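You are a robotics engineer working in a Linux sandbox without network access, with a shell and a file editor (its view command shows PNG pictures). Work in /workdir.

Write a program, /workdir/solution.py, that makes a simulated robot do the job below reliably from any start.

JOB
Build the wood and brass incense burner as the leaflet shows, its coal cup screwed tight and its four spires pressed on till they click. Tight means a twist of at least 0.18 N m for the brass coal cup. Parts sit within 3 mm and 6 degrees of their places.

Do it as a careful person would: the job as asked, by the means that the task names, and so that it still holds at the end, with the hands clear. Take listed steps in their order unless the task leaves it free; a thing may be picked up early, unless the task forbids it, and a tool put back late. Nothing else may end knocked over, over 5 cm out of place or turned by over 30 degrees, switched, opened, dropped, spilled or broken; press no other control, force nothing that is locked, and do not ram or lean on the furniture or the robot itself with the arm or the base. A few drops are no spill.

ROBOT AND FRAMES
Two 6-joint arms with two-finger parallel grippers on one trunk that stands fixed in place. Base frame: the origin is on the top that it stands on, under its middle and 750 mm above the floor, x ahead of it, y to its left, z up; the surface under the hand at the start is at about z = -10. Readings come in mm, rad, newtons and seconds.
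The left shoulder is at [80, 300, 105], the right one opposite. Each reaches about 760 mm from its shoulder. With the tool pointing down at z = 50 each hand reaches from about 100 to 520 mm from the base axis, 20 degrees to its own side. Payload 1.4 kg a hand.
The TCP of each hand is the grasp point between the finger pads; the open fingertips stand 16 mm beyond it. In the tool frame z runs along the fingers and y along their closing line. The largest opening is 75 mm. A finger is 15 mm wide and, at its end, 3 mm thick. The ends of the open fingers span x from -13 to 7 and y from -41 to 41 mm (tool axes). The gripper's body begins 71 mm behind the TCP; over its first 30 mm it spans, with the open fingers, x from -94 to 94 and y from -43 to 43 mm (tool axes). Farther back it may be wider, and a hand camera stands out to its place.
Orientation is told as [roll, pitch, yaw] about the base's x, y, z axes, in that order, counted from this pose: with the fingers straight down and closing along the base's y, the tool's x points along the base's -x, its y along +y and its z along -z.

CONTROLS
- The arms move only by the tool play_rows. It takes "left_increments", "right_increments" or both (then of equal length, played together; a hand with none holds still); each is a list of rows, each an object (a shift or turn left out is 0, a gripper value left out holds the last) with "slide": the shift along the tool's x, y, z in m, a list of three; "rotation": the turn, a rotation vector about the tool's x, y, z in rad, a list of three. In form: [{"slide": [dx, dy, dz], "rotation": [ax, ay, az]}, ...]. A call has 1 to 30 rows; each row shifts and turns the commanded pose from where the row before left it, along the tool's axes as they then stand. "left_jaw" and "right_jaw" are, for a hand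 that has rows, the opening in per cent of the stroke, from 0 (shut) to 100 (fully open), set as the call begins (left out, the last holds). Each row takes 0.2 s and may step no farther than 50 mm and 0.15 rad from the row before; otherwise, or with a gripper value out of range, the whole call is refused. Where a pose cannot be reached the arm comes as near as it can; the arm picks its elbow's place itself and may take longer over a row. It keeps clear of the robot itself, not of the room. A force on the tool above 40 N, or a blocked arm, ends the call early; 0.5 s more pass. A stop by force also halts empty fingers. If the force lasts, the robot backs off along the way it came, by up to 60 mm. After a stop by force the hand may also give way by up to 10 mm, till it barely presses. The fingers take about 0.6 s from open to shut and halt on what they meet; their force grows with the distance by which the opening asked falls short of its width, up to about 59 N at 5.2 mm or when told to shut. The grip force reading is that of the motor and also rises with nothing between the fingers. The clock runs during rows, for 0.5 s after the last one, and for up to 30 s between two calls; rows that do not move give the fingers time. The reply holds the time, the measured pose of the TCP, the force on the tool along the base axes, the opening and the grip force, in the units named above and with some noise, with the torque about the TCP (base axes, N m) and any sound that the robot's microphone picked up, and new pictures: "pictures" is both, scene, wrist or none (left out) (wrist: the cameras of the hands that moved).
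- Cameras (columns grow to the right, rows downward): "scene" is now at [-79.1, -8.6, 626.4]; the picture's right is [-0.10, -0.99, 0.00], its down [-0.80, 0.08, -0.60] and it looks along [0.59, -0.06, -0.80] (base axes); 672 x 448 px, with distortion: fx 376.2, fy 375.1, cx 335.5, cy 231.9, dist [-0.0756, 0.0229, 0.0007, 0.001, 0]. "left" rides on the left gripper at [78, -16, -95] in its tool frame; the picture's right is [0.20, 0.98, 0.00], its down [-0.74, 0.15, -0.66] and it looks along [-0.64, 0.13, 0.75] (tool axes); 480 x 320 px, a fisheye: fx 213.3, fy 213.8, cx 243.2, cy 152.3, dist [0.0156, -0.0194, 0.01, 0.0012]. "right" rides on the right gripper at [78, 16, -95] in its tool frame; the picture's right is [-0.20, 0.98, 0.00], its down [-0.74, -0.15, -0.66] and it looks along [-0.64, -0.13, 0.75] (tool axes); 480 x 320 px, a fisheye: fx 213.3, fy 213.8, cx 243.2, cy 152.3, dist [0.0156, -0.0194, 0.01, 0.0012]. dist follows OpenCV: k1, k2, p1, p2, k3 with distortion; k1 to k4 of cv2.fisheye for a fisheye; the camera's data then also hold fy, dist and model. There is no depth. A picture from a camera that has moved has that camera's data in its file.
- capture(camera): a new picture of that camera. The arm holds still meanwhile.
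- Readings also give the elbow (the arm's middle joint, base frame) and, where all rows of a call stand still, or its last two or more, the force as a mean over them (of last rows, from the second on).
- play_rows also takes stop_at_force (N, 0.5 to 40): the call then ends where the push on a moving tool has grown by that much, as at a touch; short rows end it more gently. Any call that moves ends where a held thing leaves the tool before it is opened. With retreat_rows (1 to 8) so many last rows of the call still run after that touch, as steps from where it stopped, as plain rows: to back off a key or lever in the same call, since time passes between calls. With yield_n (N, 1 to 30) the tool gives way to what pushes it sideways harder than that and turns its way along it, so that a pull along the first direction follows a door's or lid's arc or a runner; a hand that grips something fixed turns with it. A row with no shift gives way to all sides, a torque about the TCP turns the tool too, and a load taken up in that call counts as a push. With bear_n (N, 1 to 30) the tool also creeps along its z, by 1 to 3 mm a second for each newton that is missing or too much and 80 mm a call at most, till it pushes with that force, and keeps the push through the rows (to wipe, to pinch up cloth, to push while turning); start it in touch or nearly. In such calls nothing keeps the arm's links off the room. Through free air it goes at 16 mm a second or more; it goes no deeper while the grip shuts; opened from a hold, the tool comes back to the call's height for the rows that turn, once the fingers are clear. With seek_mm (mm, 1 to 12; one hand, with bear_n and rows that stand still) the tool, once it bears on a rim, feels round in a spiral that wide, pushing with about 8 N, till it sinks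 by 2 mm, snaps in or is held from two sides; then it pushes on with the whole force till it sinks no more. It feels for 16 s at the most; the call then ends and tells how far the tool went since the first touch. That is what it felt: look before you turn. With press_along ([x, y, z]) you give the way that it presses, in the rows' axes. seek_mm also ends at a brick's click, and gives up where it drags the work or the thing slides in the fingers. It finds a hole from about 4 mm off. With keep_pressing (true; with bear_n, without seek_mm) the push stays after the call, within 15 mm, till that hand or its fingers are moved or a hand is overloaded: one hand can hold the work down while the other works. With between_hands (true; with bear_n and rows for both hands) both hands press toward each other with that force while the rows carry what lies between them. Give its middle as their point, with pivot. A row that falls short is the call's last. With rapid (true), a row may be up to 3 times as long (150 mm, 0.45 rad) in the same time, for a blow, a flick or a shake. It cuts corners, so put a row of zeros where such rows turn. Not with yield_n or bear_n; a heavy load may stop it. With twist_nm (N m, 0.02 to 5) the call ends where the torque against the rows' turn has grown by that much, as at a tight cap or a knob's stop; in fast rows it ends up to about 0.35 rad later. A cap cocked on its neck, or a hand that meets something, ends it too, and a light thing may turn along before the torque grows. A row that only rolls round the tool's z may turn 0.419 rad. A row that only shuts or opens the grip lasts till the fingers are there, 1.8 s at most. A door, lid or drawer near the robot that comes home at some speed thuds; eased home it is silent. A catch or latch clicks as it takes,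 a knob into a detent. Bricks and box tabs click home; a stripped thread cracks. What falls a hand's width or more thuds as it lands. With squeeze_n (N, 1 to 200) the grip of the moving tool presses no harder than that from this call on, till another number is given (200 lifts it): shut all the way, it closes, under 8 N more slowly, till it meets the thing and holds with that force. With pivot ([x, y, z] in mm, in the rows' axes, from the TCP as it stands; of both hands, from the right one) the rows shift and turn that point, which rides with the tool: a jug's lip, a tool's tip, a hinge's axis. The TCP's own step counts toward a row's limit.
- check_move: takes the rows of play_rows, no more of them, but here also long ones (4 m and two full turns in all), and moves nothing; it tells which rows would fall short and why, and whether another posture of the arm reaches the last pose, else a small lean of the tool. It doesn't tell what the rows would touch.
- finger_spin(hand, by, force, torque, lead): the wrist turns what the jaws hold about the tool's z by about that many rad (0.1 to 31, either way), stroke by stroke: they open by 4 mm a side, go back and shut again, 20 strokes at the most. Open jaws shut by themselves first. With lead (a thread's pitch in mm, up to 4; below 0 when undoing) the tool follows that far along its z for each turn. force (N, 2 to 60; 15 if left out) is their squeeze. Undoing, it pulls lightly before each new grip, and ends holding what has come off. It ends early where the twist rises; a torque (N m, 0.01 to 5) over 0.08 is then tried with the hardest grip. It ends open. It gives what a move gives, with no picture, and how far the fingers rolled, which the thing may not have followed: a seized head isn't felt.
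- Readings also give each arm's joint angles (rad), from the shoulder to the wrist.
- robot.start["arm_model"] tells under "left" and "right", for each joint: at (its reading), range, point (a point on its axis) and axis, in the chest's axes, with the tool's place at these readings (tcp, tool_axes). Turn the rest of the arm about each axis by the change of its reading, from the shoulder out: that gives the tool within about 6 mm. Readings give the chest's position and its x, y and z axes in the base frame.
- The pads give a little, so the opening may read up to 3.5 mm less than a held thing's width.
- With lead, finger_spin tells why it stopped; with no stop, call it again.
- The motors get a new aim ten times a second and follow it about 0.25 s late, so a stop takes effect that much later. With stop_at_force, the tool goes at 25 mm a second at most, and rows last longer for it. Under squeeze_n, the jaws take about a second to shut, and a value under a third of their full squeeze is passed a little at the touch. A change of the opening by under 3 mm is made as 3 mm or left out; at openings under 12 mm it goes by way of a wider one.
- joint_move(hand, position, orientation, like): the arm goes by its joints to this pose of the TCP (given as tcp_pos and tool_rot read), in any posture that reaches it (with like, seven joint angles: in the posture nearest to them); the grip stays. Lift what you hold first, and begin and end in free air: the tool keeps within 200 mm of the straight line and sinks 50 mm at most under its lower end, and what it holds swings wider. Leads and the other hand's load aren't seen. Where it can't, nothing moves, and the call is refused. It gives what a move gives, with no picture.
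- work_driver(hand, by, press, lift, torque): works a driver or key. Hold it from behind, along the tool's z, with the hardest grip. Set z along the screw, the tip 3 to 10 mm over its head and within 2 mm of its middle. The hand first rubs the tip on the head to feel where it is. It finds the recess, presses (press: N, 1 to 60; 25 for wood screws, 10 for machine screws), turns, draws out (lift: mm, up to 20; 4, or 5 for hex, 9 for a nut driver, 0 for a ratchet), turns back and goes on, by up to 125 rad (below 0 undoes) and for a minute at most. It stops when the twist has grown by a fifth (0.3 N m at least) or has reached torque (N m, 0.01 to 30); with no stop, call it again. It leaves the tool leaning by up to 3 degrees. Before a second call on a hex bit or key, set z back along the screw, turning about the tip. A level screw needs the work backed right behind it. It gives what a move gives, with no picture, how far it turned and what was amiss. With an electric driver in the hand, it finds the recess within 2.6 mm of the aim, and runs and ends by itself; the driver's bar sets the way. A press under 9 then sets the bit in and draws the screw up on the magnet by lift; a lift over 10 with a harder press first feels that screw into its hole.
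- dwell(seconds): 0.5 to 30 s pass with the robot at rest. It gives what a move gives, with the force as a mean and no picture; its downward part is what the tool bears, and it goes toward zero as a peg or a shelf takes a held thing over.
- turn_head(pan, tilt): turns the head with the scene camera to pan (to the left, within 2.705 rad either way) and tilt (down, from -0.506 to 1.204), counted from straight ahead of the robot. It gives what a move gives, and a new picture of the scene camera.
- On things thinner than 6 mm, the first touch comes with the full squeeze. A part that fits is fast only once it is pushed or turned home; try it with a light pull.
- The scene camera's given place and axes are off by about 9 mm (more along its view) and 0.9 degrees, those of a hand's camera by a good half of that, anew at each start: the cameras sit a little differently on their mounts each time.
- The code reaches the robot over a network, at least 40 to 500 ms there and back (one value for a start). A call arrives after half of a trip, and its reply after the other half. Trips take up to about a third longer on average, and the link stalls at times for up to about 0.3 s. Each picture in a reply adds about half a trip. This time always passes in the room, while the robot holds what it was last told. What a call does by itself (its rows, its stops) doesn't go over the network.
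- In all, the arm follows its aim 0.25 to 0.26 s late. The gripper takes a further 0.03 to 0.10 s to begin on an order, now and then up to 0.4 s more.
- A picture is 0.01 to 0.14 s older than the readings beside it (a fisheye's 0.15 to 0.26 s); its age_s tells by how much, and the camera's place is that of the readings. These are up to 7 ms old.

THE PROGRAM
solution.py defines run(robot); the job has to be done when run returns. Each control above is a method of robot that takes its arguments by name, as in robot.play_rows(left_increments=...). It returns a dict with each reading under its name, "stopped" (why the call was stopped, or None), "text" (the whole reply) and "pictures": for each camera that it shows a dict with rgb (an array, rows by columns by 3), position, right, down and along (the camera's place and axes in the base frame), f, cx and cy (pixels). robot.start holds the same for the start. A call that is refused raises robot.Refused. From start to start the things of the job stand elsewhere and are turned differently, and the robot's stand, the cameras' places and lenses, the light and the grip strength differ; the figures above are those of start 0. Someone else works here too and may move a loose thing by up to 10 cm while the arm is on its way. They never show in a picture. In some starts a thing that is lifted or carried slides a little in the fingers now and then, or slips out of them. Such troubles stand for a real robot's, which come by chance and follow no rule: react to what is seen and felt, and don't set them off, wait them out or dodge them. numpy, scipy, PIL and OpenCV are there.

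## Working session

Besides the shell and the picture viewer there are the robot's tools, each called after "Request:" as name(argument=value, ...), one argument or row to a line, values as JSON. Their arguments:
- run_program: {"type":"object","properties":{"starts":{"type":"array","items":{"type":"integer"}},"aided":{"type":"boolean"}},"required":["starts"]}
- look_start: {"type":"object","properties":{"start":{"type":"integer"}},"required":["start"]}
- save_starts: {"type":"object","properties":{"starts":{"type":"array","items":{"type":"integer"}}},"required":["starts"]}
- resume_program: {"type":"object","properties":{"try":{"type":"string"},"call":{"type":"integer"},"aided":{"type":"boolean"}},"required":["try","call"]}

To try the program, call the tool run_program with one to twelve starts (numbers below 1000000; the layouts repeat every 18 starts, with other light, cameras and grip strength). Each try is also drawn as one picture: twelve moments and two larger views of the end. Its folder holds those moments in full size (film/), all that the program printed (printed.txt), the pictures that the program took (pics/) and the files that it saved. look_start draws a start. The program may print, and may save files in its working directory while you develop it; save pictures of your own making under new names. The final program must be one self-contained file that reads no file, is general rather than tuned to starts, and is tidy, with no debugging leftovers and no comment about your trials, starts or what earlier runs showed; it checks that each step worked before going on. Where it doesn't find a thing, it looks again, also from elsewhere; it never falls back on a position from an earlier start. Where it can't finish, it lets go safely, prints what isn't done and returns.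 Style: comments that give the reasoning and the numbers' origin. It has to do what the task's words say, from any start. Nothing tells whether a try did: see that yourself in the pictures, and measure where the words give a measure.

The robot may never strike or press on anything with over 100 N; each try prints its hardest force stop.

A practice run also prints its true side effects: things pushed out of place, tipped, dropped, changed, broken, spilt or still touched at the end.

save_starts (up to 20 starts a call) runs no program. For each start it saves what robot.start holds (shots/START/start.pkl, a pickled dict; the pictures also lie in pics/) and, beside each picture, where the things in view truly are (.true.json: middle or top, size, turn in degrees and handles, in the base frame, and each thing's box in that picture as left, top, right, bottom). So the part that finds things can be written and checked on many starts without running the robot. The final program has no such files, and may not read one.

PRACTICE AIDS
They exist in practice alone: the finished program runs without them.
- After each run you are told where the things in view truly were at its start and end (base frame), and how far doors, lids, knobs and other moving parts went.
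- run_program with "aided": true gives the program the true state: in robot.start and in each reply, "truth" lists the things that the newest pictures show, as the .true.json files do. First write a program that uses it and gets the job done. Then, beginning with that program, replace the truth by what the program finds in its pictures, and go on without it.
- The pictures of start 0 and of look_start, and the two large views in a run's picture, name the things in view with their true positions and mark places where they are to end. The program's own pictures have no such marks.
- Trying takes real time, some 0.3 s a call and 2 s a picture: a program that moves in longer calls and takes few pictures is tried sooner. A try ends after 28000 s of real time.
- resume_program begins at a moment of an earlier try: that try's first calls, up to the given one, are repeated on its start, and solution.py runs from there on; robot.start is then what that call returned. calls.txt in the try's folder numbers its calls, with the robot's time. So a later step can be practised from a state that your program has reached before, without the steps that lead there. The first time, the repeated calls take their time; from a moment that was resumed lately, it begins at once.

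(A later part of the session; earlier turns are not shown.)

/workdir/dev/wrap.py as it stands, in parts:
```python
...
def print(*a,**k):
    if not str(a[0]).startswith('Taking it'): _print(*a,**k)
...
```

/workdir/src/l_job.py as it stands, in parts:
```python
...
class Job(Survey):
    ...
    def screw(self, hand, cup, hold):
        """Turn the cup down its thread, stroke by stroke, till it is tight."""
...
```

```bash
cd /workdir && ls && cat dev/x7.py && cat dev/rs.sh && cat dev/mk.sh && cat dev/tq.py
```

```text
__pycache__
dev
pics
runs
shots
solution.py
src
start0
v
def ys():
    y={t['name'].split()[-1]:t['yaw'] for t in D.last};return (y['cup']-y['head'])%360,y['head']
def xscrew(self,hand,cup,hold):
    head,foot,seat=cup.parent,cup.parent.parent,cup.local;point=inverse(hold)[:3,3];c0,h0=ys()
    def rep(): c,h=ys();return f'{c-c0:.0f}/{h-h0:.0f}:{hand.load[5]/10:.0f},{-hand.push()[5]/10:.0f}'
    for force,step,n in [(4,4,8),(4,-4,6),(14,2,3),(14,-2,16),(20,-2,5),(26,-2,5),(26,1,8)]:
        T=hand.tool.pose;C=T@inverse(hold);o=[]
        hand.exert(T,point,force);o.append(rep())
        for i in range(1,n+1):
            hand.exert(about(C[:3,3],turn(Z,i*step*DEG))@T,point,force);o.append(rep())
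        hand.exert(hand.tool.pose,point,2);o.append('| '+rep())
        _print(force,step,*o,self.heard)
    raise Failure('done')
Job.screw=xscrew
_b=Job.build
def build(self): self.all(CUP)[0].fitted=False;_b(self)
Job.build=build
#!/bin/bash
# rs.sh run call: build solution.py for resuming
cd /workdir; d=$(basename runs/$1*); cat src/*.py dev/wrap.py $3 | sed "s#runs/CK#runs/$d/ck_$2.pkl#" > solution.py; python3 -m py_compile solution.py; ls runs/$d/ck_$2.pkl
#!/bin/bash
cd /workdir; cat src/*.py dev/wrap.py $1 > solution.py; python3 -m py_compile solution.py
import pickle,glob,sys,numpy as np
for d in sorted(glob.glob(f'runs/{sys.argv[1]}*')):
    rec=pickle.load(open(d+'/rec.pkl','rb'));L=open(d+'/log.txt').readlines();n0=int(L[-1].split()[0])-len(rec)+1
    n=int([l for l in L if 'ADVANCE spire' in l or 'END' in l][0].split()[0])-n0;o=[];h=[l for l in L if 'grasp' in l and 'cup' in l][-1].split()[3];last=None
    for i in range(max(n-30,1),n-1):
        r=rec[i][2];T=r.get('truth');T=T['things'] if isinstance(T,dict) else T or []
        y={t['name'].split()[-1]:t['yaw'] for t in T}
        if 'cup' in y and 'head' in y and r.get(h+'_grip_width',99)<60: o.append((y['cup']-y['head'],y['head'],r[h+'_wrist_torque'][2],r[h+'_wrist_force'][2]))
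    o=np.array(o[-int(sys.argv[2]):]);a=np.unwrap(o[:,0],period=360);a-=a.min()
    print(d[14:],*[f"{x:.0f}:{t*100:.0f}"+(f'[{y-o[0,1]:.0f}]' if abs(y-o[0,1])>1.5 else '') for x,(_,y,t,f) in zip(a,o)])
```

```bash
cd /workdir && cat src/l_job.py
```

```text
# --------------------------------------------------------------------------------------
# The job.
# --------------------------------------------------------------------------------------

# Where a part is tried in turn, in mm along and across the camera's view, if it does not go
# in. The fits forgive 1.5 mm or more, and distance is what a picture tells least well.
PECKS = [(0, 0), (0, 0), (2, 0), (-2, 0), (0, 2), (0, -2), (4, 0), (-4, 0)]


class Job(Survey):

    def take(self, way):
        """Close a hand on a thing in the way that was planned, looking as it comes nearer."""
        hand, thing = way.hand, way.thing
        if norm(way.end[:3, 3] - thing.pose[:3, 3]) > 1:
            thing.restate(thing.kind.reversal)
        hold = inverse(thing.pose) @ way.tool
        self.travel(hand, hand.posture(backed(way.tool, 50)), wide(thing.kind, hold))
        for distance in (20, 0, None):
            # Brass may melt into what it mirrors. In a seat, or this near, it is felt for.
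            if not any(map(thing.rides_on, self.look(hand, self.around(thing.middle, 110)))) and distance is not None:
                self.miss(thing)
            tool = thing.pose @ hold
            if (np.isinf(takings(self, hand, thing, hold, tool[None], 0)[0])
                    or norm(motion(way.tool, tool)[3:]) > 35 * DEG):
                raise Mishap(f'the {thing.kind.name} needs another grip')
            if distance is not None:
                hand.nudge(backed(tool, distance), still=1)
        thing.upset = True
        hand.reach(tool, hand.tip(), (1.2, 1.2, 2))
        self.grasp(hand, thing)

    def miss(self, thing):
        """A close look has not shown a thing. From afar, cup and dome may have been mixed up."""
        if thing.kind is CUP and thing.parent is self.table:
            self.all(DOME)[0].lose()
        thing.misses.append(thing.middle)
        thing.lose()
        raise Mishap(f'the {thing.kind.name} is not where it was')

    def grasp(self, hand, thing):
        kind = thing.kind
        hand.move(opening=0, still=7)
        if not hand.holds(thing):
            if hand.opening < 5:
                self.miss(thing)
            raise Mishap(f'the fingers closed to {hand.opening} mm on the {kind.name}')
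        hand.held, hand.origin = thing, Goal(kind, thing.parent, [thing.local])
        thing.attach(hand.tool)
        # Closing pushes a thing a little; later it may slide or swivel between the pads.
        thing.loosen(hand.slip([0.3, 2, 0.3], [2, 0.6, 2]))
        thing.slack = hand.slip([4, 0.4, 4], [1.5, 10, 1.5])
        if kind is not HEAD:  # the pads bring a round thing's axis midway between them
            self.belief.tie(hand.tool, thing, lambda held: np.array(
                [apply(held, UP * kind.hold)[1] / 0.3, held[1, 2] / (0.7 * DEG)]))

    def lift(self, hand, goal):
        """Raise the held thing straight up, till it is off any peg of its goal."""
        places = (goal.base.sees(hand.held) - goal.seats)[:, :3, 3]
        rises = [goal.travel + 12 - z for *aside, z in places if norm(aside) < 12]
        for left in np.arange(max(rises, default=25), 0, -30):
            higher = shifted(hand.tool.pose, min(left, 30) * UP)
            if (not rises and hand.origin.base is self.table
                    and hand.leeway(hand.posture(higher), hand.opening) < 5):
                higher = max(higher, backed(hand.tool.pose, 35),  # under a shoulder, back out
                             key=lambda tool: hand.leeway(hand.posture(tool), hand.opening))
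            hand.nudge(higher, step=5, still=1)
        self.check_hold(hand)

    def check_hold(self, hand, others=()):
        """Look at the held thing, and at others with it. Returns those seen."""
        thing = hand.held
        if not hand.holds(thing):
            raise Mishap(f'the {thing.kind.name} has slipped')
        thing.loosen(hand.slip([0.12, 0.02, 0.2], [0.1, 0.5, 0.1]))
        return self.look(hand, [*others, thing])

    def place(self, hand, goal):
        """Carry the held thing to its best seat and let it down into it. Returns that seat."""
        thing, base = hand.held, goal.base
        costs = puttings(self, hand, thing, inverse(thing.local), goal, 0)
        if np.isinf(costs.min()):
            raise Mishap(f'the {thing.kind.name} cannot reach its place as it is held')
        seat = goal.seats[costs.argmin()]
        others = [other for other in self.around((base.pose @ seat)[:3, 3], 90) if other is not thing]

        def tool(aim, height):
            return base.pose @ shifted(aim, height * UP) @ inverse(thing.local)

        def height():
            return (base.sees(thing) - seat)[2, 3]

        self.travel(hand, hand.posture(tool(seat, goal.travel + 15)))
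        # The scene camera adds the distances that the hand's camera cannot tell well.
        seen = self.check_hold(hand, others) + self.look(None, others + [thing])
        foot, = self.all(FOOT)
        if base is not self.table and not any(other.rides_on(foot) for other in seen):
            self.miss(foot)
        hand.reach(tool(seat, goal.travel + 8), hand.tip(), (1.5, 1.5, 2.5))
        self.check_hold(hand, others)
        # A thing is in once it is nearer to its seat than to the lowest rim that could stop it.
        rim, rims = goal.travel, [goal.travel] + [TENON] * (thing.kind is HEAD)
        sunk = (min(rim, TENON) + THREAD * (thing.kind is CUP)) / 2 + 0.5
        for along, across in PECKS:
            if rim < goal.travel:  # the head is on the rod, and only its turn can be wrong
                aim = spun(seat, (along + across / 2) * 1.5 * DEG)
            else:
                view = seat[:3, 3] - base.sees(hand.camera)[:3, 3]
                aim = shifted(seat, turn(Z, bearing(view)) @ [along, across, 0])
            hand.reach(tool(aim, rim + 4), hand.tip(), (0.6, 0.6, 2))
            self.lower(hand, goal, aim)
            if height() > sunk - 2:
                thing.loosen(hand.slip([0.1, 0, 0.4], [0.15, 1.4, 0.15]))  # a knock swivels it
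                self.check_hold(hand, others)
            if height() < sunk or base is self.table:
                if thing.kind is PILLAR and base is not self.table:
                    self.straighten(hand, base, seat, others)
                return seat
            # That it stands on a rim tells its height, and so its distance from the camera.
            rim = min(rims, key=lambda level: abs(level - height()))
            if abs(rim - height()) < 5:
                self.belief.tie(base, thing, lambda held: ((held - seat)[2:3, 3] - rim) / 0.6)
            hand.exert(shifted(hand.tool.pose, 4 * UP), hand.tip(), 0)
        raise Mishap(f'the {thing.kind.name} does not go into its place')

    def lower(self, hand, goal, aim):
        """Let the held thing down till it bears with 3 N, too little to move or tip anything."""
        thing = hand.held
        floor = 1.5 if thing.kind is PILLAR and goal.base is not self.table else -6
        for _ in range(40):
            *aside, height = (goal.base.sees(thing) - aim)[:3, 3]
            if -hand.push()[Z] > 3 or height < floor:
                break
            guided = height < goal.travel - 3  # once it is in, its hole knows best where it belongs
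            step = np.clip(height - 4 - TENON * (thing.kind is HEAD), 3, 15) if guided else 2.5
            place = [*np.multiply(aside, 0.6 * guided), height - step]
            hand.nudge(goal.base.pose @ shifted(aim, place) @ inverse(thing.local), step / 3 + 0.3,
                       ease=0.5 * (guided or -hand.push()[Z] > 2))

    def straighten(self, hand, base, seat, others):
        """Stand the held pillar upright. At 1.5 degrees it jams in its socket, and would jump
        out when let go."""
        pillar = hand.held
        slack, pillar.slack = pillar.slack, 0 * pillar.slack
        for _ in range(3):
            # With its end known to be in the socket, the pictures tell its lean by its top.
            pillar.loosen(hand.slip([0.1, 0, 0.4], [0.15, 1.4, 0.15]))
            base.loosen(base.level(0.3, 0.2))  # a push of 1.5 N slides the foot
            hand.linkage.loosen(hand.linkage.slack / 40)
            self.belief.tie(base, pillar, lambda held: (held - seat)[:2, 3] / 0.3)
            self.check_hold(hand, others)
            off = inverse(seat) @ base.sees(pillar)
            if lean(off) < 0.5 * DEG:
                break
            upright = base.pose @ spun(seat, bearing(off[:3, 0])) @ pose(max(off[2, 3], 1.5) * UP)
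            hand.reach(upright @ inverse(pillar.local), 5 * UP, (0.4, 0.4, 2.5))
        pillar.slack = slack

    def release(self, hand, parent):
        """Leave the held thing on what it now stands on. Tells whether it is then seen there."""
        thing, hand.held = hand.held, None
        thing.attach(parent)
        thing.loosen(variances(1, 1.5))
        thing.slack = variances(4, 6) + thing.level(10, 8) * (parent is self.table)
        return self.let_go(hand, thing)

    def let_go(self, hand, thing):
        """Ease off, open the fingers and draw back. Tells whether the thing is then seen."""
        if norm(hand.push()[:3]) > 2.5:
            hand.exert(hand.tool.pose, hand.tip(), 0.5)
        hand.move(opening=wide(thing.kind, thing.sees(hand.tool)), still=3)
        hand.nudge(backed(hand.tool.pose, 45), still=1)
        near = self.around(thing.middle, 90)
        return thing in self.look(hand, near) or thing in self.look(None, near)

    def screw(self, hand, cup, hold):
        """Turn the cup down its thread, stroke by stroke, till it is tight."""
        head, foot, seat = cup.parent, cup.parent.parent, cup.local
        point, angle, twist = inverse(hold)[:3, 3], 0, 0
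        height = np.clip(apply(cup.sees(hand.tool), point)[2], 0, THREAD)

        def tool(angles):
            return spun(head.pose @ seat, angles) @ pose(max(height, 0) * UP) @ hold

        # A stroke goes as far as the arm can well go round the cup, half a turn at most.
        angles = np.arange(-18, 19) * 10 * DEG
        costs = awkwardness(self, hand, [tool(angles), shifted(tool(angles), 8 * UP)], cup, caution=0)
        runs = ndimage.label((costs < max(2.5, costs[18] + 1)) | (angles == 0))[0]
        low, high = angles[runs == runs[18]][[0, -1]]
        high = min(high, low + np.pi)
        for _ in range(int((THREAD / PITCH + 3) * 2 * np.pi / max(high - low, 0.5))):
            hand.move(opening=0, still=5)
            while angle > low + 5 * DEG:
                step = min((6 if twist > 150 else 22) * DEG, angle - low)
                angle, height = angle - step, height - PITCH * step / (2 * np.pi)
                # The foot stays put against 23 N mm for each newton of its weight and the push.
                hand.exert(tool(angle), point, 14 if twist > 150 else 9)
                twist = max(hand.load[5], 0.9 * twist)  # single readings dip
                if twist > 360:  # friction alone reads up to 120 N mm, and 180 are asked
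                    hand.exert(tool(angle + 15 * DEG), point, 8)  # let the wound-up arm relax
                    if height > 1.5:
                        raise Mishap('the coal cup jams before it is down')
                    return
            hand.exert(tool(angle), point, 0)
            hand.move(opening=75, still=1)
            back = np.linspace(angle, high, int((high - angle) / 0.13) + 2)
            hand.move(hand.chain(hand.posture(tool(back)))[-1], still=1)
            foot.loosen(foot.level(1, 1.5))  # the burner creeps a little with each stroke
            if not (self.look(hand, [head, foot]) or self.look(None, [foot, head])):
                self.miss(foot)
            angle = high
            hand.reach(tool(angle), point, (1.5, 1.5, 2.5))
        raise Mishap('the coal cup does not come tight')

    def press(self, hand, spire, hold):
        """Press the spire down its pin, harder and harder, till it clicks."""
        tool, point = spire.pose @ hold, inverse(hold)[:3, 3]
        for force in range(4, 35, 3):  # push fits take up to about 25 N
            hand.exert(tool, point, force)
            if self.clicked():
                return hand.exert(tool, point, 2)
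        raise Mishap('the spire does not click')

    def clicked(self):
        return 'snap' in self.heard or 'click' in self.heard

    def fasten(self, hand, head, seat):
        """Screw or press on the held thing. It is let go whatever happens, for a pull on it
        might lift the whole burner."""
        thing, hand.held, foot = hand.held, None, head.parent
        hold = thing.sees(hand.tool)
        self.seat(thing, head, spun(seat, bearing((inverse(seat) @ head.sees(thing))[:3, 0])))
        try:
            (self.screw if thing.kind is CUP else self.press)(hand, thing, hold)
            thing.fitted = True
        finally:
            thing.fitted |= thing.kind is SPIRE and self.clicked()
            foot.loosen(foot.level(2, 2.5) if thing.kind is CUP else foot.level(0.5, 0.5))
            self.let_go(hand, thing)

    def pin_for(self, spire, head, pins):
        """Where a spire that stands loosely on a pin is to be pressed on. Upright, it can reach
        any pin, so it leaves its own to the lying ones if they could hardly reach another."""
        pins = sorted(pins, key=lambda pin: norm((head.sees(spire) - pin)[:3, 3]))
        lying = [other for other in self.all(SPIRE) if other.parent is self.table]
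        spire.parent = None  # it is out of the way by then
        gains = [min([8] + [direct_way(self, other, Goal(SPIRE, head, [pin])).cost
                            for other in lying]) for pin in pins]
        spire.parent = head
        costs = [direct_way(self, spire, Goal(SPIRE, head, [pin])).cost for pin in pins]
        return pins[np.argmax(gains - 0.3 * np.array(costs) + 1.5 * np.eye(len(pins))[0])]

    def advance(self, kind):
        """Make the next move with the parts of one kind: into a seat, or else to a better spot."""
        (base,), seats = self.all(SEATS[kind][0]), SEATS[kind][1]
        left = [thing for thing in self.all(kind) if not thing.fitted]
        hand = next((hand for hand in self.hands if hand.held), None)
        left = [hand.held] if hand else [thing for thing in left if thing.parent is base][:1] or left
        seats = self.vacant(left[0], base, seats)
        if kind is PILLAR:  # the far sockets first, while nothing stands before them
            seats = [max(seats, key=lambda seat: norm((base.pose @ seat)[:2, 3]))]
        elif kind is SPIRE and left[0].parent is base:
            seats = [self.pin_for(left[0], base, seats)]
        goal = Goal(kind, base, seats)
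        if not hand:
            self.heard = ''
            if kind in (CUP, SPIRE) and self.sits(left[0], base, seats[0], THREAD + 2):
                way = direct_way(self, left[0], goal)
                if not way.hand:
                    raise Mishap(f'no hand can reach the {kind.name}')
                self.take(way)
                return self.fasten(way.hand, base, seats[0])
            # Dark wood on dark wood may fool the eye, so a pillar is always put in by hand.
            if kind in (SPINDLE, HEAD, DOME) and self.settled(left[0]):
                return
            way = plan(self, left, goal)
            self.take(way)
            hand = way.hand
            self.lift(hand, goal)
            goal = way.goal
        elif self.setbacks % 2 == 0:  # this grip has failed twice, so it is changed
            goal = self.refuge(hand)
        thing, seat = hand.held, self.place(hand, goal)
        upright = lean(hand.tool.pose) > 120 * DEG  # a level wrist is too soft to press with
        if goal.base is base and (kind is CUP or kind is SPIRE and (upright or self.clicked())):
            return self.fasten(hand, base, seat)
        if not self.release(hand, goal.base) and not (kind is SPIRE and goal.base is base):
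            self.miss(thing)
        if goal.base is base and kind is not SPIRE and not self.settled(thing):
            raise Mishap(f'the {kind.name} does not sit right')

    def settled(self, thing):
        """Count a thing that needs no fastening as fitted if it sits in one of its seats."""
        kind, seats = SEATS[thing.kind]
        thing.fitted = any(self.sits(thing, *self.all(kind), seat, 2) for seat in seats)
        return thing.fitted

    def inspect(self):
        """Make sure that the pillars still stand, for one that jumps out may take others along."""
        foot, = self.all(FOOT)
        verdicts = {thing: 0 for thing in self.stock if thing is foot or thing.fitted}
        for hand in self.close_views(foot):
            for thing, quality in self.see_all(*self.picture(hand), verdicts).items():
                if quality is not None:
                    verdicts[thing] += 1 if quality else -1
                    if quality > SURE:
                        del verdicts[thing]
            if not verdicts:
                return
        for thing, verdict in verdicts.items():
            if foot.known and verdict < 0:
                thing.lose()

    def sits(self, thing, base, seat, height):
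        """Whether a thing is in a seat, with some margin to the 3 mm and 6 degrees allowed."""
        off = inverse(seat) @ base.sees(thing)
        return (thing.parent is base and norm(off[:2, 3]) < 2.5 and off[2, 3] < height
                and lean(off) < 4.5 * DEG)

    def refuge(self, hand):
        """Where to set the held thing down: back in the seat it came from, or on the table."""
        thing, goals = hand.held, []
        spots = list(free_spots(self, thing))
        if spots:  # if it has slid up between the fingers, these meet the table first
            goals = [Goal(thing.kind, self.table, shifted(np.array(spots), drop * UP))
                     for drop in (0, 5, 12)]
        goals.insert(2 * (hand.origin.base is self.table), hand.origin)
        return min(goals, key=lambda goal: np.isinf(
            puttings(self, hand, thing, inverse(thing.local), goal, 0).min()))

    def disengage(self):
        """After a mishap, get the hands free of whatever they are at."""
        for hand in self.hands:
            hand.linkage.loosen(hand.linkage.slack)  # a wrong fit may have misled it
            thing = hand.held
            if thing and hand.holds(thing):
                kind, seats = SEATS[thing.kind]
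                self.lift(hand, Goal(thing.kind, self.all(kind)[0], seats))
            elif not hand.parked():
                if thing:
                    thing.lose()
                hand.held = None
                hand.play(opening=hand.opening + 18, still=5)  # what has fallen comes to rest
                if self.clearance(hand, hand.linkage.angles, hand.opening) < 15:
                    hand.nudge(backed(hand.tool.pose, 40), still=1)

    def left(self):
        """The parts that are not yet fitted, in the leaflet's order."""
        return [thing for kind in SEATS for thing in self.all(kind) if not thing.fitted]

    def build(self):
        self.take_stock()
        for _ in range(80):  # about 16 moves are needed if all goes well
            left = self.left()
            if not left:
                return
            if self.setbacks > 10:
                break
            try:
                if left[0].kind in (PILLAR, HEAD) and not any(hand.held for hand in self.hands):
                    self.find(*self.all(FOOT))
                    self.inspect()
                for thing in self.all(FOOT) + self.left():  # the later ones so as not to hit them
                    self.find(thing)
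                self.advance(self.left()[0].kind)
            except Mishap as mishap:
                print(f'Taking it up anew: {mishap}.')
                self.setbacks += 1
                with contextlib.suppress(Mishap):
                    self.disengage()
            if len(self.left()) < len(left):
                self.setbacks = 0
        raise Failure('too many moves have failed')

    def withdraw(self):
        """Set down what is still held, and take the hands away."""
        for hand in self.hands:
            with contextlib.suppress(Mishap):
                if hand.held:
                    goal = self.refuge(hand)
                    self.place(hand, goal)
                    self.release(hand, goal.base)
            with contextlib.suppress(Mishap):
                self.park(hand)


def run(robot):
    job = Job(robot)
    try:
        job.build()
        print('The incense burner is built.')
    except Failure as failure:
        left = [thing.kind.name for thing in job.left()]
        print(f'Giving up: {failure}. Not fitted: {", ".join(left)}.')
    job.withdraw()
```

```bash
cd /workdir && cat src/g_hand.py && cat dev/wrap.py && dev/rs.sh 059_start100 490 dev/x7.py
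```

```text
# --------------------------------------------------------------------------------------
# The hands, in true poses.
# --------------------------------------------------------------------------------------

# Balls that cover an arm, from its pictures: the link (6 is the tool), the place, the radius.
ARM_BALLS = ([(1, (0, y, z), 48) for y, z in ((0, 130), (0, 175), (0, 220), (20, 264), (-20, 264))]
             + [(2, (x, 0, 60), 44) for x in (50, 100, 150, 200, 245)]
             + [(3, (0, 0, -74), 42), (3, (55, 0, -65), 44), (6, (-44, 0, -125), 40)]
             + [(6, (x, y, -82), 22) for x in (-78, -55, -33, -10) for y in (-22, 0, 22)])
# The robot's own fixed parts, fitted to where check_move draws the line: the camera's pole,
# and the arms' shoulders on their plates.
FIXTURES = ([Body(FINGER, [(0, 0), (53, 0), (53, 58), (34, 62), (34, 102), (20, 110), (20, 250),
                           (0, 250)]),
             Body(FINGER, [(0, 0), (60, 0), (60, 450), (0, 450)], at=(-45, 0, 250))]
            + [Body(FINGER, [(0, 0), (55, 0), (68, 25), (68, 60), (55, 95), (25, 120), (0, 120)],
                    at=(60, y, 60)) for y in (300, -300)]
            + [Body(FINGER, [(0, 0), (39, 0), (39, 66), (0, 66)], True, (60, y + aside, 0))
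               for y in (300, -300) for aside in (-66, 0, 66)])
PARKED = np.array([0, -0.7, 1.8, 0.4, 0, 0])  # reared up, out of the scene camera's view


@functools.lru_cache(None)
def finger_balls(opening):
    """Rows of x, y, z and radius for balls that fill both fingers."""
    sections, balls = np.array(FINGER_SECTIONS)[::-1], []
    for z in (14, 8, 1, -7, -17, -29, -43, -59):
        rear, front, inner, outer = (np.interp(z, sections[:, 0], column) for column in sections.T[1:])
        radius = (outer - inner) / 2 + 0.5
        count = int((front - rear) / max(2 * radius, 6)) + 1
        balls += [(x, side * (opening + inner + outer) / 2, z, radius) for side in (1, -1)
                  for x in np.linspace(rear + radius, front - radius, count)]
    roots = [(x, side * (opening / 2 + 20), -63, 10) for x in (-86, 0) for side in (1, -1)]
    return np.array(balls + roots)


class Hand(Arm):
    """An arm with its gripper and its camera, moved by where they are believed to be."""

    def __init__(self, link, belief, name, side):
        super().__init__(link, name, side)
        self.linkage = Linkage(belief, self)
        self.tool = Frame(belief, self.linkage, pose(), variances(2, 0.7))
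        mount = inverse(self.read) @ View(link.reply['pictures'][name]).given
        self.camera = Frame(belief, self.tool, mount, variances([3.5, 3.5, 7], 0.4))
        root = np.array([0, 0, -95])  # where the camera's bracket leaves the gripper
        self.cover = ARM_BALLS + [(6, root + share * (apply(mount, -12 * UP) - root), radius)
                                  for share, radius in ((0.3, 14), (0.6, 14), (1, 21))]
        self.held = self.origin = None  # the thing in it, and where that was taken from

    def parked(self):
        return norm(self.solve(self.command) - PARKED) < 0.15

    def holds(self, thing):
        """Whether the opening suits a thing; the pads give by up to 3.5 mm."""
        return -5 < self.opening - thing.kind.span(thing.sees(self.tool)) < 3

    def posture(self, tools):
        """The joint readings that put the tool at these true poses."""
        ends = inverse(self.linkage.parent.pose) @ tools @ inverse(self.tool.local)
        angles = self.solve(shifted(ends, self.base))
        return angles - self.linkage.bend(angles)

    def balls(self, postures, opening=None, skin=None):
        """Middles and radii of balls that cover the arm, and if asked its fingers and load."""
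        stand = self.linkage.parent.pose @ pose(-self.base)
        links = [stand @ link for link in self.chain(postures + self.linkage.bend(postures))]
        links[6] = links[6] @ self.tool.local
        middles = [apply(links[link], [place]) for link, place, _ in self.cover]
        radii = [radius for *_, radius in self.cover]
        if opening is not None:
            middles.append(apply(links[6], finger_balls(round(opening))[:, :3]))
            radii += list(finger_balls(round(opening))[:, 3])
        if skin is not None:
            middles.append(apply(links[6], skin))
            radii += [3] * len(skin)
        return np.concatenate(middles, -2), np.array(radii)

    def leeway(self, postures, opening):
        """How much nearer to its own body the robot would let the gripper come, to 8 mm."""
        *links, tool = self.chain(postures)
        balls = np.vstack([finger_balls(round(opening))]
                          + [[*place, radius] for link, place, radius in self.cover if link == 6])
        middles = apply(tool, balls[:, :3])
        gaps = np.min([body.distance(middles) for body in FIXTURES], 0) - balls[:, 3]
        camera = apply(inverse(links[1]) @ tool, balls[-1, :3])  # as seen from the upper arm
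        return np.minimum(gaps.min(-1), norm(np.minimum(camera, [np.inf, np.inf, 0])) - 52) - 5

    def nudge(self, tool, step=8, ease=0, **options):
        """Move the command by as much as the tool is off a pose, and ease a share of any
        sideways push."""
        angles = (self.solve(self.command) + self.posture(tool) - self.solve(self.read)
                  - ease * self.give(self.tip())[:, :2] @ self.push()[:2])
        angles = np.clip(angles, LOWEST - 0.1 * np.eye(6)[2], HIGHEST)
        self.move(self.line(self.chain(angles)[-1], step), **options)

    def tip(self):
        """The held thing's lower end, or else the fingertips, in the tool's frame."""
        return self.held.local[:3, 3] if self.held else 8 * UP

    def slip(self, shifts, degrees):
        """The covariance of the held thing's moving between the pads, by the tool's axes."""
        return restated(variances(shifts, degrees), inverse(self.held.local) @ pose(8 * UP))

    def burden(self):
        """The joints' lag under the weight of the held thing."""
        if not self.held:
            return 0
        kind = self.held.kind
        return self.give(apply(self.held.local, kind.body.middle))[:, Z] * kind.weight

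    def push(self):
        """The force and torque that the tip exerts.

        The joints' lag tells this better than the force reading. Friction blurs it by 0.3
        degrees and the command by 0.7 mm, so the likeliest push is taken, not the exact one."""
        give = self.give(self.tip())
        likely = np.diag([4.0, 4, 15, 100, 100, 300]) ** 2
        blur = inverse(self.jacobian(self.solve(self.read)))[:, :3] * (3 if self.adrift else 0.7)
        spread = give @ likely @ give.T + blur @ blur.T + np.eye(6) * (0.3 * DEG) ** 2
        return likely @ give.T @ inverse(spread) @ (self.lag() - self.burden())

    def reach(self, tool, point, within=(0.6, 0.6, 1)):
        """Bring a point of the tool to its place, though the joints stick and slip."""
        for _ in range(8):
            miss = apply(tool, point) - apply(self.tool.pose, point)
            if norm(miss / within) < 1:
                break
            if -self.push()[Z] > 2.5 and -4 < miss[Z] < 0:  # it drags on something, so stay above that
                tool = shifted(tool, (0.7 - miss[Z]) * UP)
                self.exert(tool, point, 0)
            else:
                self.nudge(tool)
            if norm(self.push()[:3]) > 7:
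                raise Mishap(f'the {self.name} hand met something on its way')

    def exert(self, tool, point, force):
        """Take a pose in which a point of the tool presses down with a force.

        A command that merely went deeper would make the soft wrist push sideways too."""
        angles = self.posture(tool)
        angles = np.clip(angles - force * self.give(point, angles)[:, Z], LOWEST, HIGHEST)
        self.move(self.line(self.chain(angles)[-1], 5, 0.13))


# ---------------- development wrapper
import pickle,traceback,os,sys,time
np.set_printoptions(precision=1,suppress=True,linewidth=250)
NAMES={'incense burner foot':(FOOT,75.3),'turned pillar':(PILLAR,43),'red middle spindle':(SPINDLE,32),'incense burner head':(HEAD,28.2),'pierced brass dome':(DOME,25),'brass coal cup':(CUP,27),'brass corner spire':(SPIRE,16.5),'pillar holder':(HOLDER,10),'leaflet':(LEAFLET,132.5),'tin of brass polish':(TIN,14)}
def truepose(t): return pose(t['centre'],turn(Z,t['yaw']*DEG)@turn(Y,t['tilt']*DEG))@pose([0,0,-NAMES[t['name']][1]])
class D: n=0;t=0;pic=None;np_=0;job=None;im=None;line='';depth=0;rec=[]
def flush():
    if D.im is not None:
        os.makedirs('ov',exist_ok=True);im=np.ascontiguousarray(D.im[::-1,::-1]) if D.fish else D.im
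        cv2.imwrite(f'ov_{D.np_:03d}.jpg',im,[1,88]);D.im=None
    if D.line: print(D.line,file=open('log.txt','a'));D.line=''
def say(*a):
    flush();print(f'{D.n} {D.t:.0f}s',*[' '.join(str(round(x,2) if isinstance(x,float) else x).split()) for x in a],file=open('log.txt','a'))
D.T={};D.mis=0
def watch(T):
    T=T['things'] if isinstance(T,dict) else T;o=[]
    for t in T:
        if t['name'] not in NAMES: continue
        c=np.array(t['centre']);L=D.T.setdefault(t['name'],[]);k=NAMES[t['name']][0]
        if D.job and any(h.held and h.held.kind is k and norm(h.held.middle-c)<30 for h in D.job.hands): continue
        sq=k in(FOOT,HEAD,HOLDER,LEAFLET)
        if not any(norm(c-u['centre'])<3 and abs(t['tilt']-u['tilt'])<3 and(not sq or abs(t['yaw']-u['yaw'])<4) for u in(L if k in(PILLAR,SPIRE) else L[-1:])):
            if L and D.n>16: o.append(f"{k.name.split()[-1][:4]}({c[0]:.0f},{c[1]:.0f},{c[2]:.0f} y{t['yaw']:.0f} t{t['tilt']})")
            L.append(t)
    if o: say('TRUE',*o)
class Spy:
    def __init__(s,robot): s.r=robot;s.start=robot.start;s.Refused=robot.Refused;D.rec.append(('start',{},robot.start))
    def __getattr__(s,name):
        def f(**kw):
            r=getattr(s.r,name)(**kw);D.n+=1;D.t=r.get('time_s',D.t);D.rec.append((name,kw,r))
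            odd={k:r[k] for k in r if r[k] is not None and('reach' in k or 'sound' in k or k=='stopped' or k not in s.start and 'mean' not in k and 'allow' not in k and k not in('taken','truth','stops so far'))}
            if odd: say('  !!',odd)
            if r.get('truth'): watch(r['truth']);D.last=r['truth']
            for cam,p in r.get('pictures',{}).items():
                flush();D.np_+=1;D.fish=cam!='scene';D.line=f'{D.n} {D.t:.0f}s   pic{D.np_} {cam[0]}:'
                D.im=cv2.resize((255*(p['rgb'][...,::-1]/255.)**.7).astype(np.uint8),None,fx=2,fy=2,interpolation=cv2.INTER_CUBIC)
            return r
        return f
def hook(cls,name,before=None,after=None):
    if not hasattr(cls,name): return
    old=getattr(cls,name)
    def new(*a,**k):
        c=before(*a,**k) if before else None
        r=old(*a,**k)
        if after: after(c,r,*a,**k)
        return r
    setattr(cls,name,new)
def nm(t): return t.kind.name.split()[-1][:5]+(str(D.job.all(t.kind).index(t)) if t.kind in(PILLAR,SPIRE) else '')
def a_see(c,r,w,view,cam,th,*a,**k):
    F=cam.sees(th);o=Outline(view,[(th.kind.shape,F)]+w.scene(cam,[th]));q=o.quality(F) if o.plain.sum() else 0
    D.fits[-1].update(result=r,end=F);m=th.kind.body.middle;d=apply(F,m)-apply(c[0],m);al=d@unit(apply(F,m))
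    if r is not None: D.line+=f" {nm(th)}{'+' if r else '?' if r is None else '-'}{q*100:.0f}"+(f"({np.sqrt(max(0,d@d-al*al)):.1f},{al:.1f})" if r else '')
    if D.im is not None:
        for p in o.project(F)[0]:
            x,y=np.round(p*2+.5).astype(int);D.im[y,x]=(0,255,0) if r else (255,0,255)
D.fits=[]
def b_see(w,view,cam,th,*a,**k):
    sh={id(k.shape):i for i,k in enumerate(KINDS)};sh.update({id(fingers(h.opening)):float(h.opening) for h in w.hands})
    D.fits.append(dict(pic=D.np_,n=D.n,kind=KINDS.index(th.kind),held=any(h.held is th for h in w.hands),start=cam.sees(th),spread=w.belief.spread(cam,th),slack=w.belief.slopes(cam,th)@w.belief.slack(w.belief.chain(cam,th)-view.confirmed)@w.belief.slopes(cam,th).T,table=th.parent is w.table,fitted=th.fitted,
        scene=[(sh.get(id(s)) if id(s) in sh else (s.bodies[0].middles,s.bodies[0].radii),f) for s,f in w.scene(cam,[th])]))
    D.loos=False;return cam.sees(th),
hook(World,'see',b_see,a_see)
hook(Frame,'loosen',lambda *a:setattr(D,'loos',True))
def stat(h,seat=None):
    p=h.push();s=f'push {p[:3]} tz {p[5]:.0f} {h.load[5]:.0f} F {-h.load[:3]} w {h.opening}'
    if seat is not None: m=motion(seat,h.held.pose if h.held else h.tool.pose@inverse(D.hold));s=f'off {m[:3]} {m[3:]/DEG} '+s
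    return s
D.seat=None;D.hold=pose()
hook(Hand,'nudge',None,lambda c,r,h,*a,**k:D.seat is not None and say('    n',stat(h,D.seat)))
hook(Hand,'exert',None,lambda c,r,h,*a,**k:D.seat is not None and say('    x',a[2:],stat(h,D.seat)))
hook(Hand,'reach',lambda *a,**k:D.n,lambda c,r,h,tool,point=(0,0,8),*a,**k:say('   reach',D.n-c,apply(tool,point)-apply(h.tool.pose,point),'push',h.push()[:3]))
def sd(w,a,b): return np.sqrt(w.belief.spread(a,b).diagonal())/np.r_[1,1,1,DEG,DEG,DEG]
def b_lower(w,h,goal,seat,*a,**k): D.seat=goal.base.pose@seat;say('  lower',stat(h,D.seat),'sd',sd(w,goal.base,h.held))
hook(Job,'lower',b_lower,lambda c,r,w,h,*a,**k:say('  lowered',r,stat(h,D.seat)))
hook(Job,'let_go',lambda *a,**k:setattr(D,'seat',None))
D.scr=False
hook(Job,'screw',lambda *a:(setattr(D,'seat',None),setattr(D,'scr',True)))
hook(Job,'let_go',lambda *a:setattr(D,'scr',False))
hook(Hand,'exert',None,lambda c,r,h,t,p,f:D.scr and print(f'{f:.0f}:{h.load[5]:.0f},{-h.push()[5]:.0f}',end=' ' if f else '\n',file=open('screw.txt','a')))
hook(Job,'press',lambda w,h,t,s:(setattr(D,'seat',t.pose),setattr(D,'hold',s)))
hook(Job,'grasp',None,lambda c,r,w,h,t,*a,**k:say('  grasp',h.name,nm(t),'tilt',180-lean(t.local)/DEG,stat(h)))
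hook(Job,'sits',None,lambda c,r,w,t,b,s,*a,**k:t.parent is b and norm((inverse(s)@b.sees(t))[:2,3])<20 and say('  sits',nm(t),r,(inverse(s)@b.sees(t))[:3,3],float(lean(b.sees(t))/DEG)))
def b_ch(w,h,*a):
    return D.str
def a_ch(c,r,w,h,*a):
    if c: o=inverse(c[1])@c[0].sees(h.held);say('  upright?',o[:3,3],float(lean(o)/DEG),'sd',sd(w,c[0],h.held),'push',h.push()[:3],'true',[(t['centre'][2],t['tilt']) for t in D.last if 'pillar' in t['name'] and norm(h.held.middle-t['centre'])<25])
D.str=None;D.last=[]
hook(Job,'straighten',lambda w,h,b,s,o:setattr(D,'str',(b,s)),lambda *a:setattr(D,'str',None))
hook(Job,'check_hold',b_ch,a_ch)
hook(Job,'advance',lambda w,k:(say('ADVANCE',k.name),save(w)))
hook(Job,'disengage',lambda w:(setattr(D,'seat',None),say('DISENGAGE'),save(w,'dis')))
hook(Job,'place',lambda w,h,g:say('  place',h.name,nm(h.held),'table' if g.base is w.table else ''))
hook(Search,'adopt',None,lambda c,r,s,t,f:say('  adopt',nm(t),apply(f,t.kind.body.middle),int(lean(f)/DEG),t.known))
hook(Survey,'hover',lambda w,p,*a:say('  hover',p))
_plan=plan
def plan(w,t,g):
    t0=time.time();r=_plan(w,t,g);say('  plan',nm(r.thing),r.hand and r.hand.name,float(r.cost),None if r.goal in(g,None) else r.goal.seats[0,:3,3],time.time()-t0);return r
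_mi=Mishap.__init__
def _m(s,*a):
    _mi(s,*a);say('MISHAP',*a);D.mis+=1
    if D.mis==25: raise Failure('dev cap')
_print=print
def print(*a,**k):
    if not str(a[0]).startswith('Taking it'): _print(*a,**k)
Mishap.__init__=_m
KINDS=[k for k,_ in NAMES.values()]
def save(w,at=None):
    fr=w.belief.frames;ix=lambda f:None if f is None else fr.index(f)
    S=dict(at=at,cov=w.belief.cov,frames=[(ix(f.parent),KINDS.index(f.kind) if isinstance(f,Thing) else None,{k:v for k,v in vars(f).items() if k not in('belief','parent','kind','arm')}) for f in fr],
      setbacks=w.setbacks,daring=w.daring,origins=[h.origin and (ix(h.origin.base),h.origin.seats[:1]) for h in w.hands],hands=[(h.command,h.adrift,ix(h.held)) for h in w.hands],n=D.n)
    pickle.dump(S,open(f'ck_{D.n}.pkl','wb'))
def load(w,path):
    S=pickle.load(open(path,'rb'));fr=w.belief.frames
    for f,(p,k,v) in zip(fr,S['frames']): f.parent=None if p is None else fr[p];vars(f).update(v)
    w.belief.cov=S['cov'];w.setbacks=S['setbacks'];D.n=S['n']
    for h,(c,l,t) in zip(w.hands,S['hands']): h.command,h.adrift,h.held=c,l,None if t is None else fr[t]
    w.daring=S.get('daring',0)
    for h,o in zip(w.hands,S.get('origins',[None]*2)):
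        if h.held: h.origin=Goal(h.held.kind,fr[o[0]],o[1]) if o else Goal(h.held.kind,w.table,[pose()])
    return S['at']
def run(robot):
    now=robot.start;CK='/workdir/runs/CK';t0=time.process_time()
    if now['time_s']>0: robot.start=pickle.load(open(os.path.dirname(CK)+'/start.pkl','rb'))
    pickle.dump(robot.start,open('start.pkl','wb'))
    w=D.job=Job(Spy(robot));w.reply=now
    try:
        for h in w.hands: h.hear(now)
        if now['time_s']>0:
            w.take_stock=lambda:None
            if load(w,CK)=='dis':
                with contextlib.suppress(Mishap): w.disengage()
        try: w.build();print('BUILT')
        except Failure as e: print('FAILURE',e);say('FAILURE',e)
        w.withdraw()
    except Exception as e:
        say(traceback.format_exc());print(traceback.format_exc()[-500:])
    say('END cpu',time.process_time()-t0);pickle.dump(D.rec,open('rec.pkl','wb'));pickle.dump(D.fits,open('fits.pkl','wb'))
    for h in w.hands: say(h.name,h.linkage.errors/DEG,motion(pose(h.base),h.linkage.parent.local)[:3],h.tool.local[:3,3])
runs/059_start100/ck_490.pkl
```

Request:
resume_program(
  try="059_start100",
  call=490,
  aided=true,
)

```text
start 100: the program ran to its end; ended at 855 s after 82 calls; force stops 0; side effects: none; picture: runs/060_start100/film.png
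truly, at the start (base frame, mm): incense burner foot middle [417.0, 29.0, 67.0], turned 135.0 degrees; turned pillar middle [288.0, 268.0, 43.0], turned -87.0 degrees; turned pillar middle [291.0, 216.0, 43.0], turned -87.0 degrees; turned pillar middle [236.0, 265.0, 43.0], turned -87.0 degrees; turned pillar middle [239.0, 213.0, 43.0], turned -87.0 degrees; red middle spindle middle [422.0, 283.0, 23.0], turned 8.0 degrees; incense burner head middle [189.0, -150.0, 19.0], turned 141.0 degrees; pierced brass dome middle [489.0, -208.0, 16.0], turned -119.0 degrees; brass coal cup middle [231.0, -346.0, 18.0], turned 96.0 degrees; brass corner spire middle [280.0, 56.0, -1.0], turned -171.0 degrees; brass corner spire middle [510.0, 264.0, -1.0], turned 69.0 degrees; brass corner spire middle [259.0, 448.0, -1.0], turned -1.0 degrees; pillar holder middle [263.0, 240.0, 1.0], turned -87.0 degrees; leaflet middle [668.0, 116.0, 124.0], turned -82.0 degrees; tin of brass polish middle [713.0, -394.0, 5.0], turned -74.0 degrees
truly, at the end (base frame, mm): incense burner foot middle [416.0, 29.0, 67.0], turned 133.0 degrees; turned pillar middle [418.0, 71.0, 77.0], turned -169.0 degrees; turned pillar middle [415.0, -14.0, 77.0], turned -153.0 degrees; turned pillar middle [374.0, 31.0, 77.0], turned -108.0 degrees; red middle spindle middle [416.0, 29.0, 77.0], turned 8.0 degrees; incense burner head middle [417.0, 29.0, 137.0], turned -138.0 degrees; pierced brass dome middle [489.0, -208.0, 16.0], turned -119.0 degrees; brass coal cup middle [416.0, 29.0, 158.0], turned 79.0 degrees; brass corner spire middle [280.0, 56.0, -1.0], turned -171.0 degrees; brass corner spire middle [510.0, 264.0, -1.0], turned 69.0 degrees; brass corner spire middle [259.0, 448.0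, -1.0], turned -1.0 degrees
4 4 0/0:7,-2 3/0:-12,-26 6/0:-12,-39 10/0:-9,-38 14/1:-29,-28 18/1:-12,-28 22/1:-11,-25 26/1:-12,-21 31/1:-14,-3 | 31/1:-8,-2 
4 -4 31/1:12,-0 27/1:11,7 24/1:5,28 20/1:12,25 17/1:25,25 15/0:3,35 12/0:13,19 | 12/0:-3,2 
14 2 12/0:-3,-1 13/1:-12,-12 15/1:-11,-15 17/1:-11,-19 | 17/1:11,2 
14 -2 17/1:-10,-1 17/0:25,20 15/0:10,17 13/0:9,28 11/0:10,26 9/0:7,30 8/0:8,39 6/0:15,33 4/0:14,32 2/0:36,39 0/0:22,41 -2/0:22,39 -4/0:24,42 -6/0:42,38 -7/0:27,49 -9/0:59,48 -11/0:34,55 | -11/0:-3,4 
20 -2 -11/0:0,-3 -11/0:15,33 -12/0:52,53 -13/0:49,62 -14/-1:59,63 -16/-1:59,62 | -16/-1:4,3 
26 -2 -16/-1:10,-5 -16/-1:39,32 -17/-1:56,56 -18/-1:73,70 -20/-1:72,72 -21/-1:77,81 | -21/-2:10,-4 
26 1 -21/-2:6,-3 -21/-2:-5,-20 -21/-2:-16,-37 -21/-2:-43,-53 -21/-2:-58,-71 -20/-2:-61,-80 -19/-2:-72,-77 -19/-2:-64,-86 -17/-2:-63,-79 | -18/-1:1,6 
FAILURE done
```

```bash
cd /workdir && python3 - <<'E'
import glob,numpy as np
for f in sorted(glob.glob('runs/05[3-9]*/screw.txt')):
    R=[[tuple(map(float,t.replace(':',',').split(','))) for t in l.split()] for l in open(f)]
    A=np.array([x for r in R for x in r if x[0]>0])
    if len(A)<30: continue
    B=A[:-14]
    print(f[5:-10],len(A),'load',np.percentile(B[:,1],[10,50,90,100]).round(),'lag',np.percentile(B[:,2],[0,10,50,90,100]).round(),'end',*[int(x/10) for x in A[-10:,2]])
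E
sed -i 's/for force,step,n in \[.*\]:/for force,step,n in [(30,-4,22),(30,3,6)]:/' dev/x7.py; dev/rs.sh 059_start91 419 dev/x7.py
```

```text
054_start72 74 load [ 19.  60. 100. 140.] lag [ 53. 101. 169. 236. 329.] end 28 26 29 25 34 31 36 43 48 -18
057_start87 76 load [ 20.  60. 110. 140.] lag [ 20.  78. 164. 215. 278.] end 20 29 33 31 36 42 46 38 54 -40
057_start89 75 load [ 10.  50. 100. 120.] lag [-57.  13. 139. 260. 352.] end 30 18 25 22 32 25 52 57 57 -33
057_start92 73 load [  0.  60. 110. 130.] lag [ 37. 146. 238. 318. 438.] end 27 25 24 34 20 51 34 45 57 -42
057_start96 73 load [  6.  70. 110. 130.] lag [-153.  -49.   63.  158.  242.] end -3 -13 1 5 12 4 2 22 20 -15
057_start97 76 load [  1.  55. 100. 130.] lag [ 10.  62. 144. 199. 294.] end 25 18 27 23 24 25 31 36 50 -24
059_start100 78 load [ 23.  70. 110. 120.] lag [ 53.  95. 156. 223. 345.] end 13 19 19 27 25 31 40 43 53 -31
059_start101 75 load [ 10.  60. 100. 140.] lag [ 52.  88. 156. 214. 289.] end 18 17 28 22 33 33 34 53 48 -17
059_start102 73 load [-10.  60.  90. 130.] lag [-12.  78. 138. 249. 294.] end 17 25 25 25 15 22 27 17 28 -17
059_start103 83 load [  0.  50.  90. 120.] lag [-15.  41. 120. 196. 300.] end 22 32 26 36 30 44 34 35 49 -41
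059_start88 76 load [  1.  60. 100. 150.] lag [-73.   0. 103. 200. 239.] end 26 21 21 29 34 29 36 46 44 -49
059_start90 82 load [ 20.  60. 110. 150.] lag [ 65. 161. 239. 308. 380.] end 31 24 32 34 44 43 44 50 52 -32
059_start91 78 load [  3.  60. 100. 130.] lag [-75.  19.  78. 148. 198.] end 5 5 7 11 18 21 23 26 45 -39
059_start93 77 load [ 20.  70. 110. 150.] lag [ 26. 115. 173. 263. 330.] end 29 18 17 22 25 31 33 40 48 -37
059_start94 81 load [  6.  50. 100. 120.] lag [ 49. 104. 193. 273. 332.] end 21 33 30 27 26 24 40 48 51 -14
059_start95 77 load [ 10.  70. 100. 120.] lag [ 84. 112. 193. 291. 489.] end 38 21 27 21 25 26 39 39 55 -53
059_start98 77 load [  2.  60. 100. 130.] lag [-177.  -26.   45.  128.  218.] end -2 -5 4 2 5 5 11 23 32 -47
059_start99 79 load [ 40.  80. 110. 120.] lag [-32.  79. 180. 249. 349.] end 28 22 28 36 37 42 42 56 48 -24
runs/059_start91/ck_419.pkl
```

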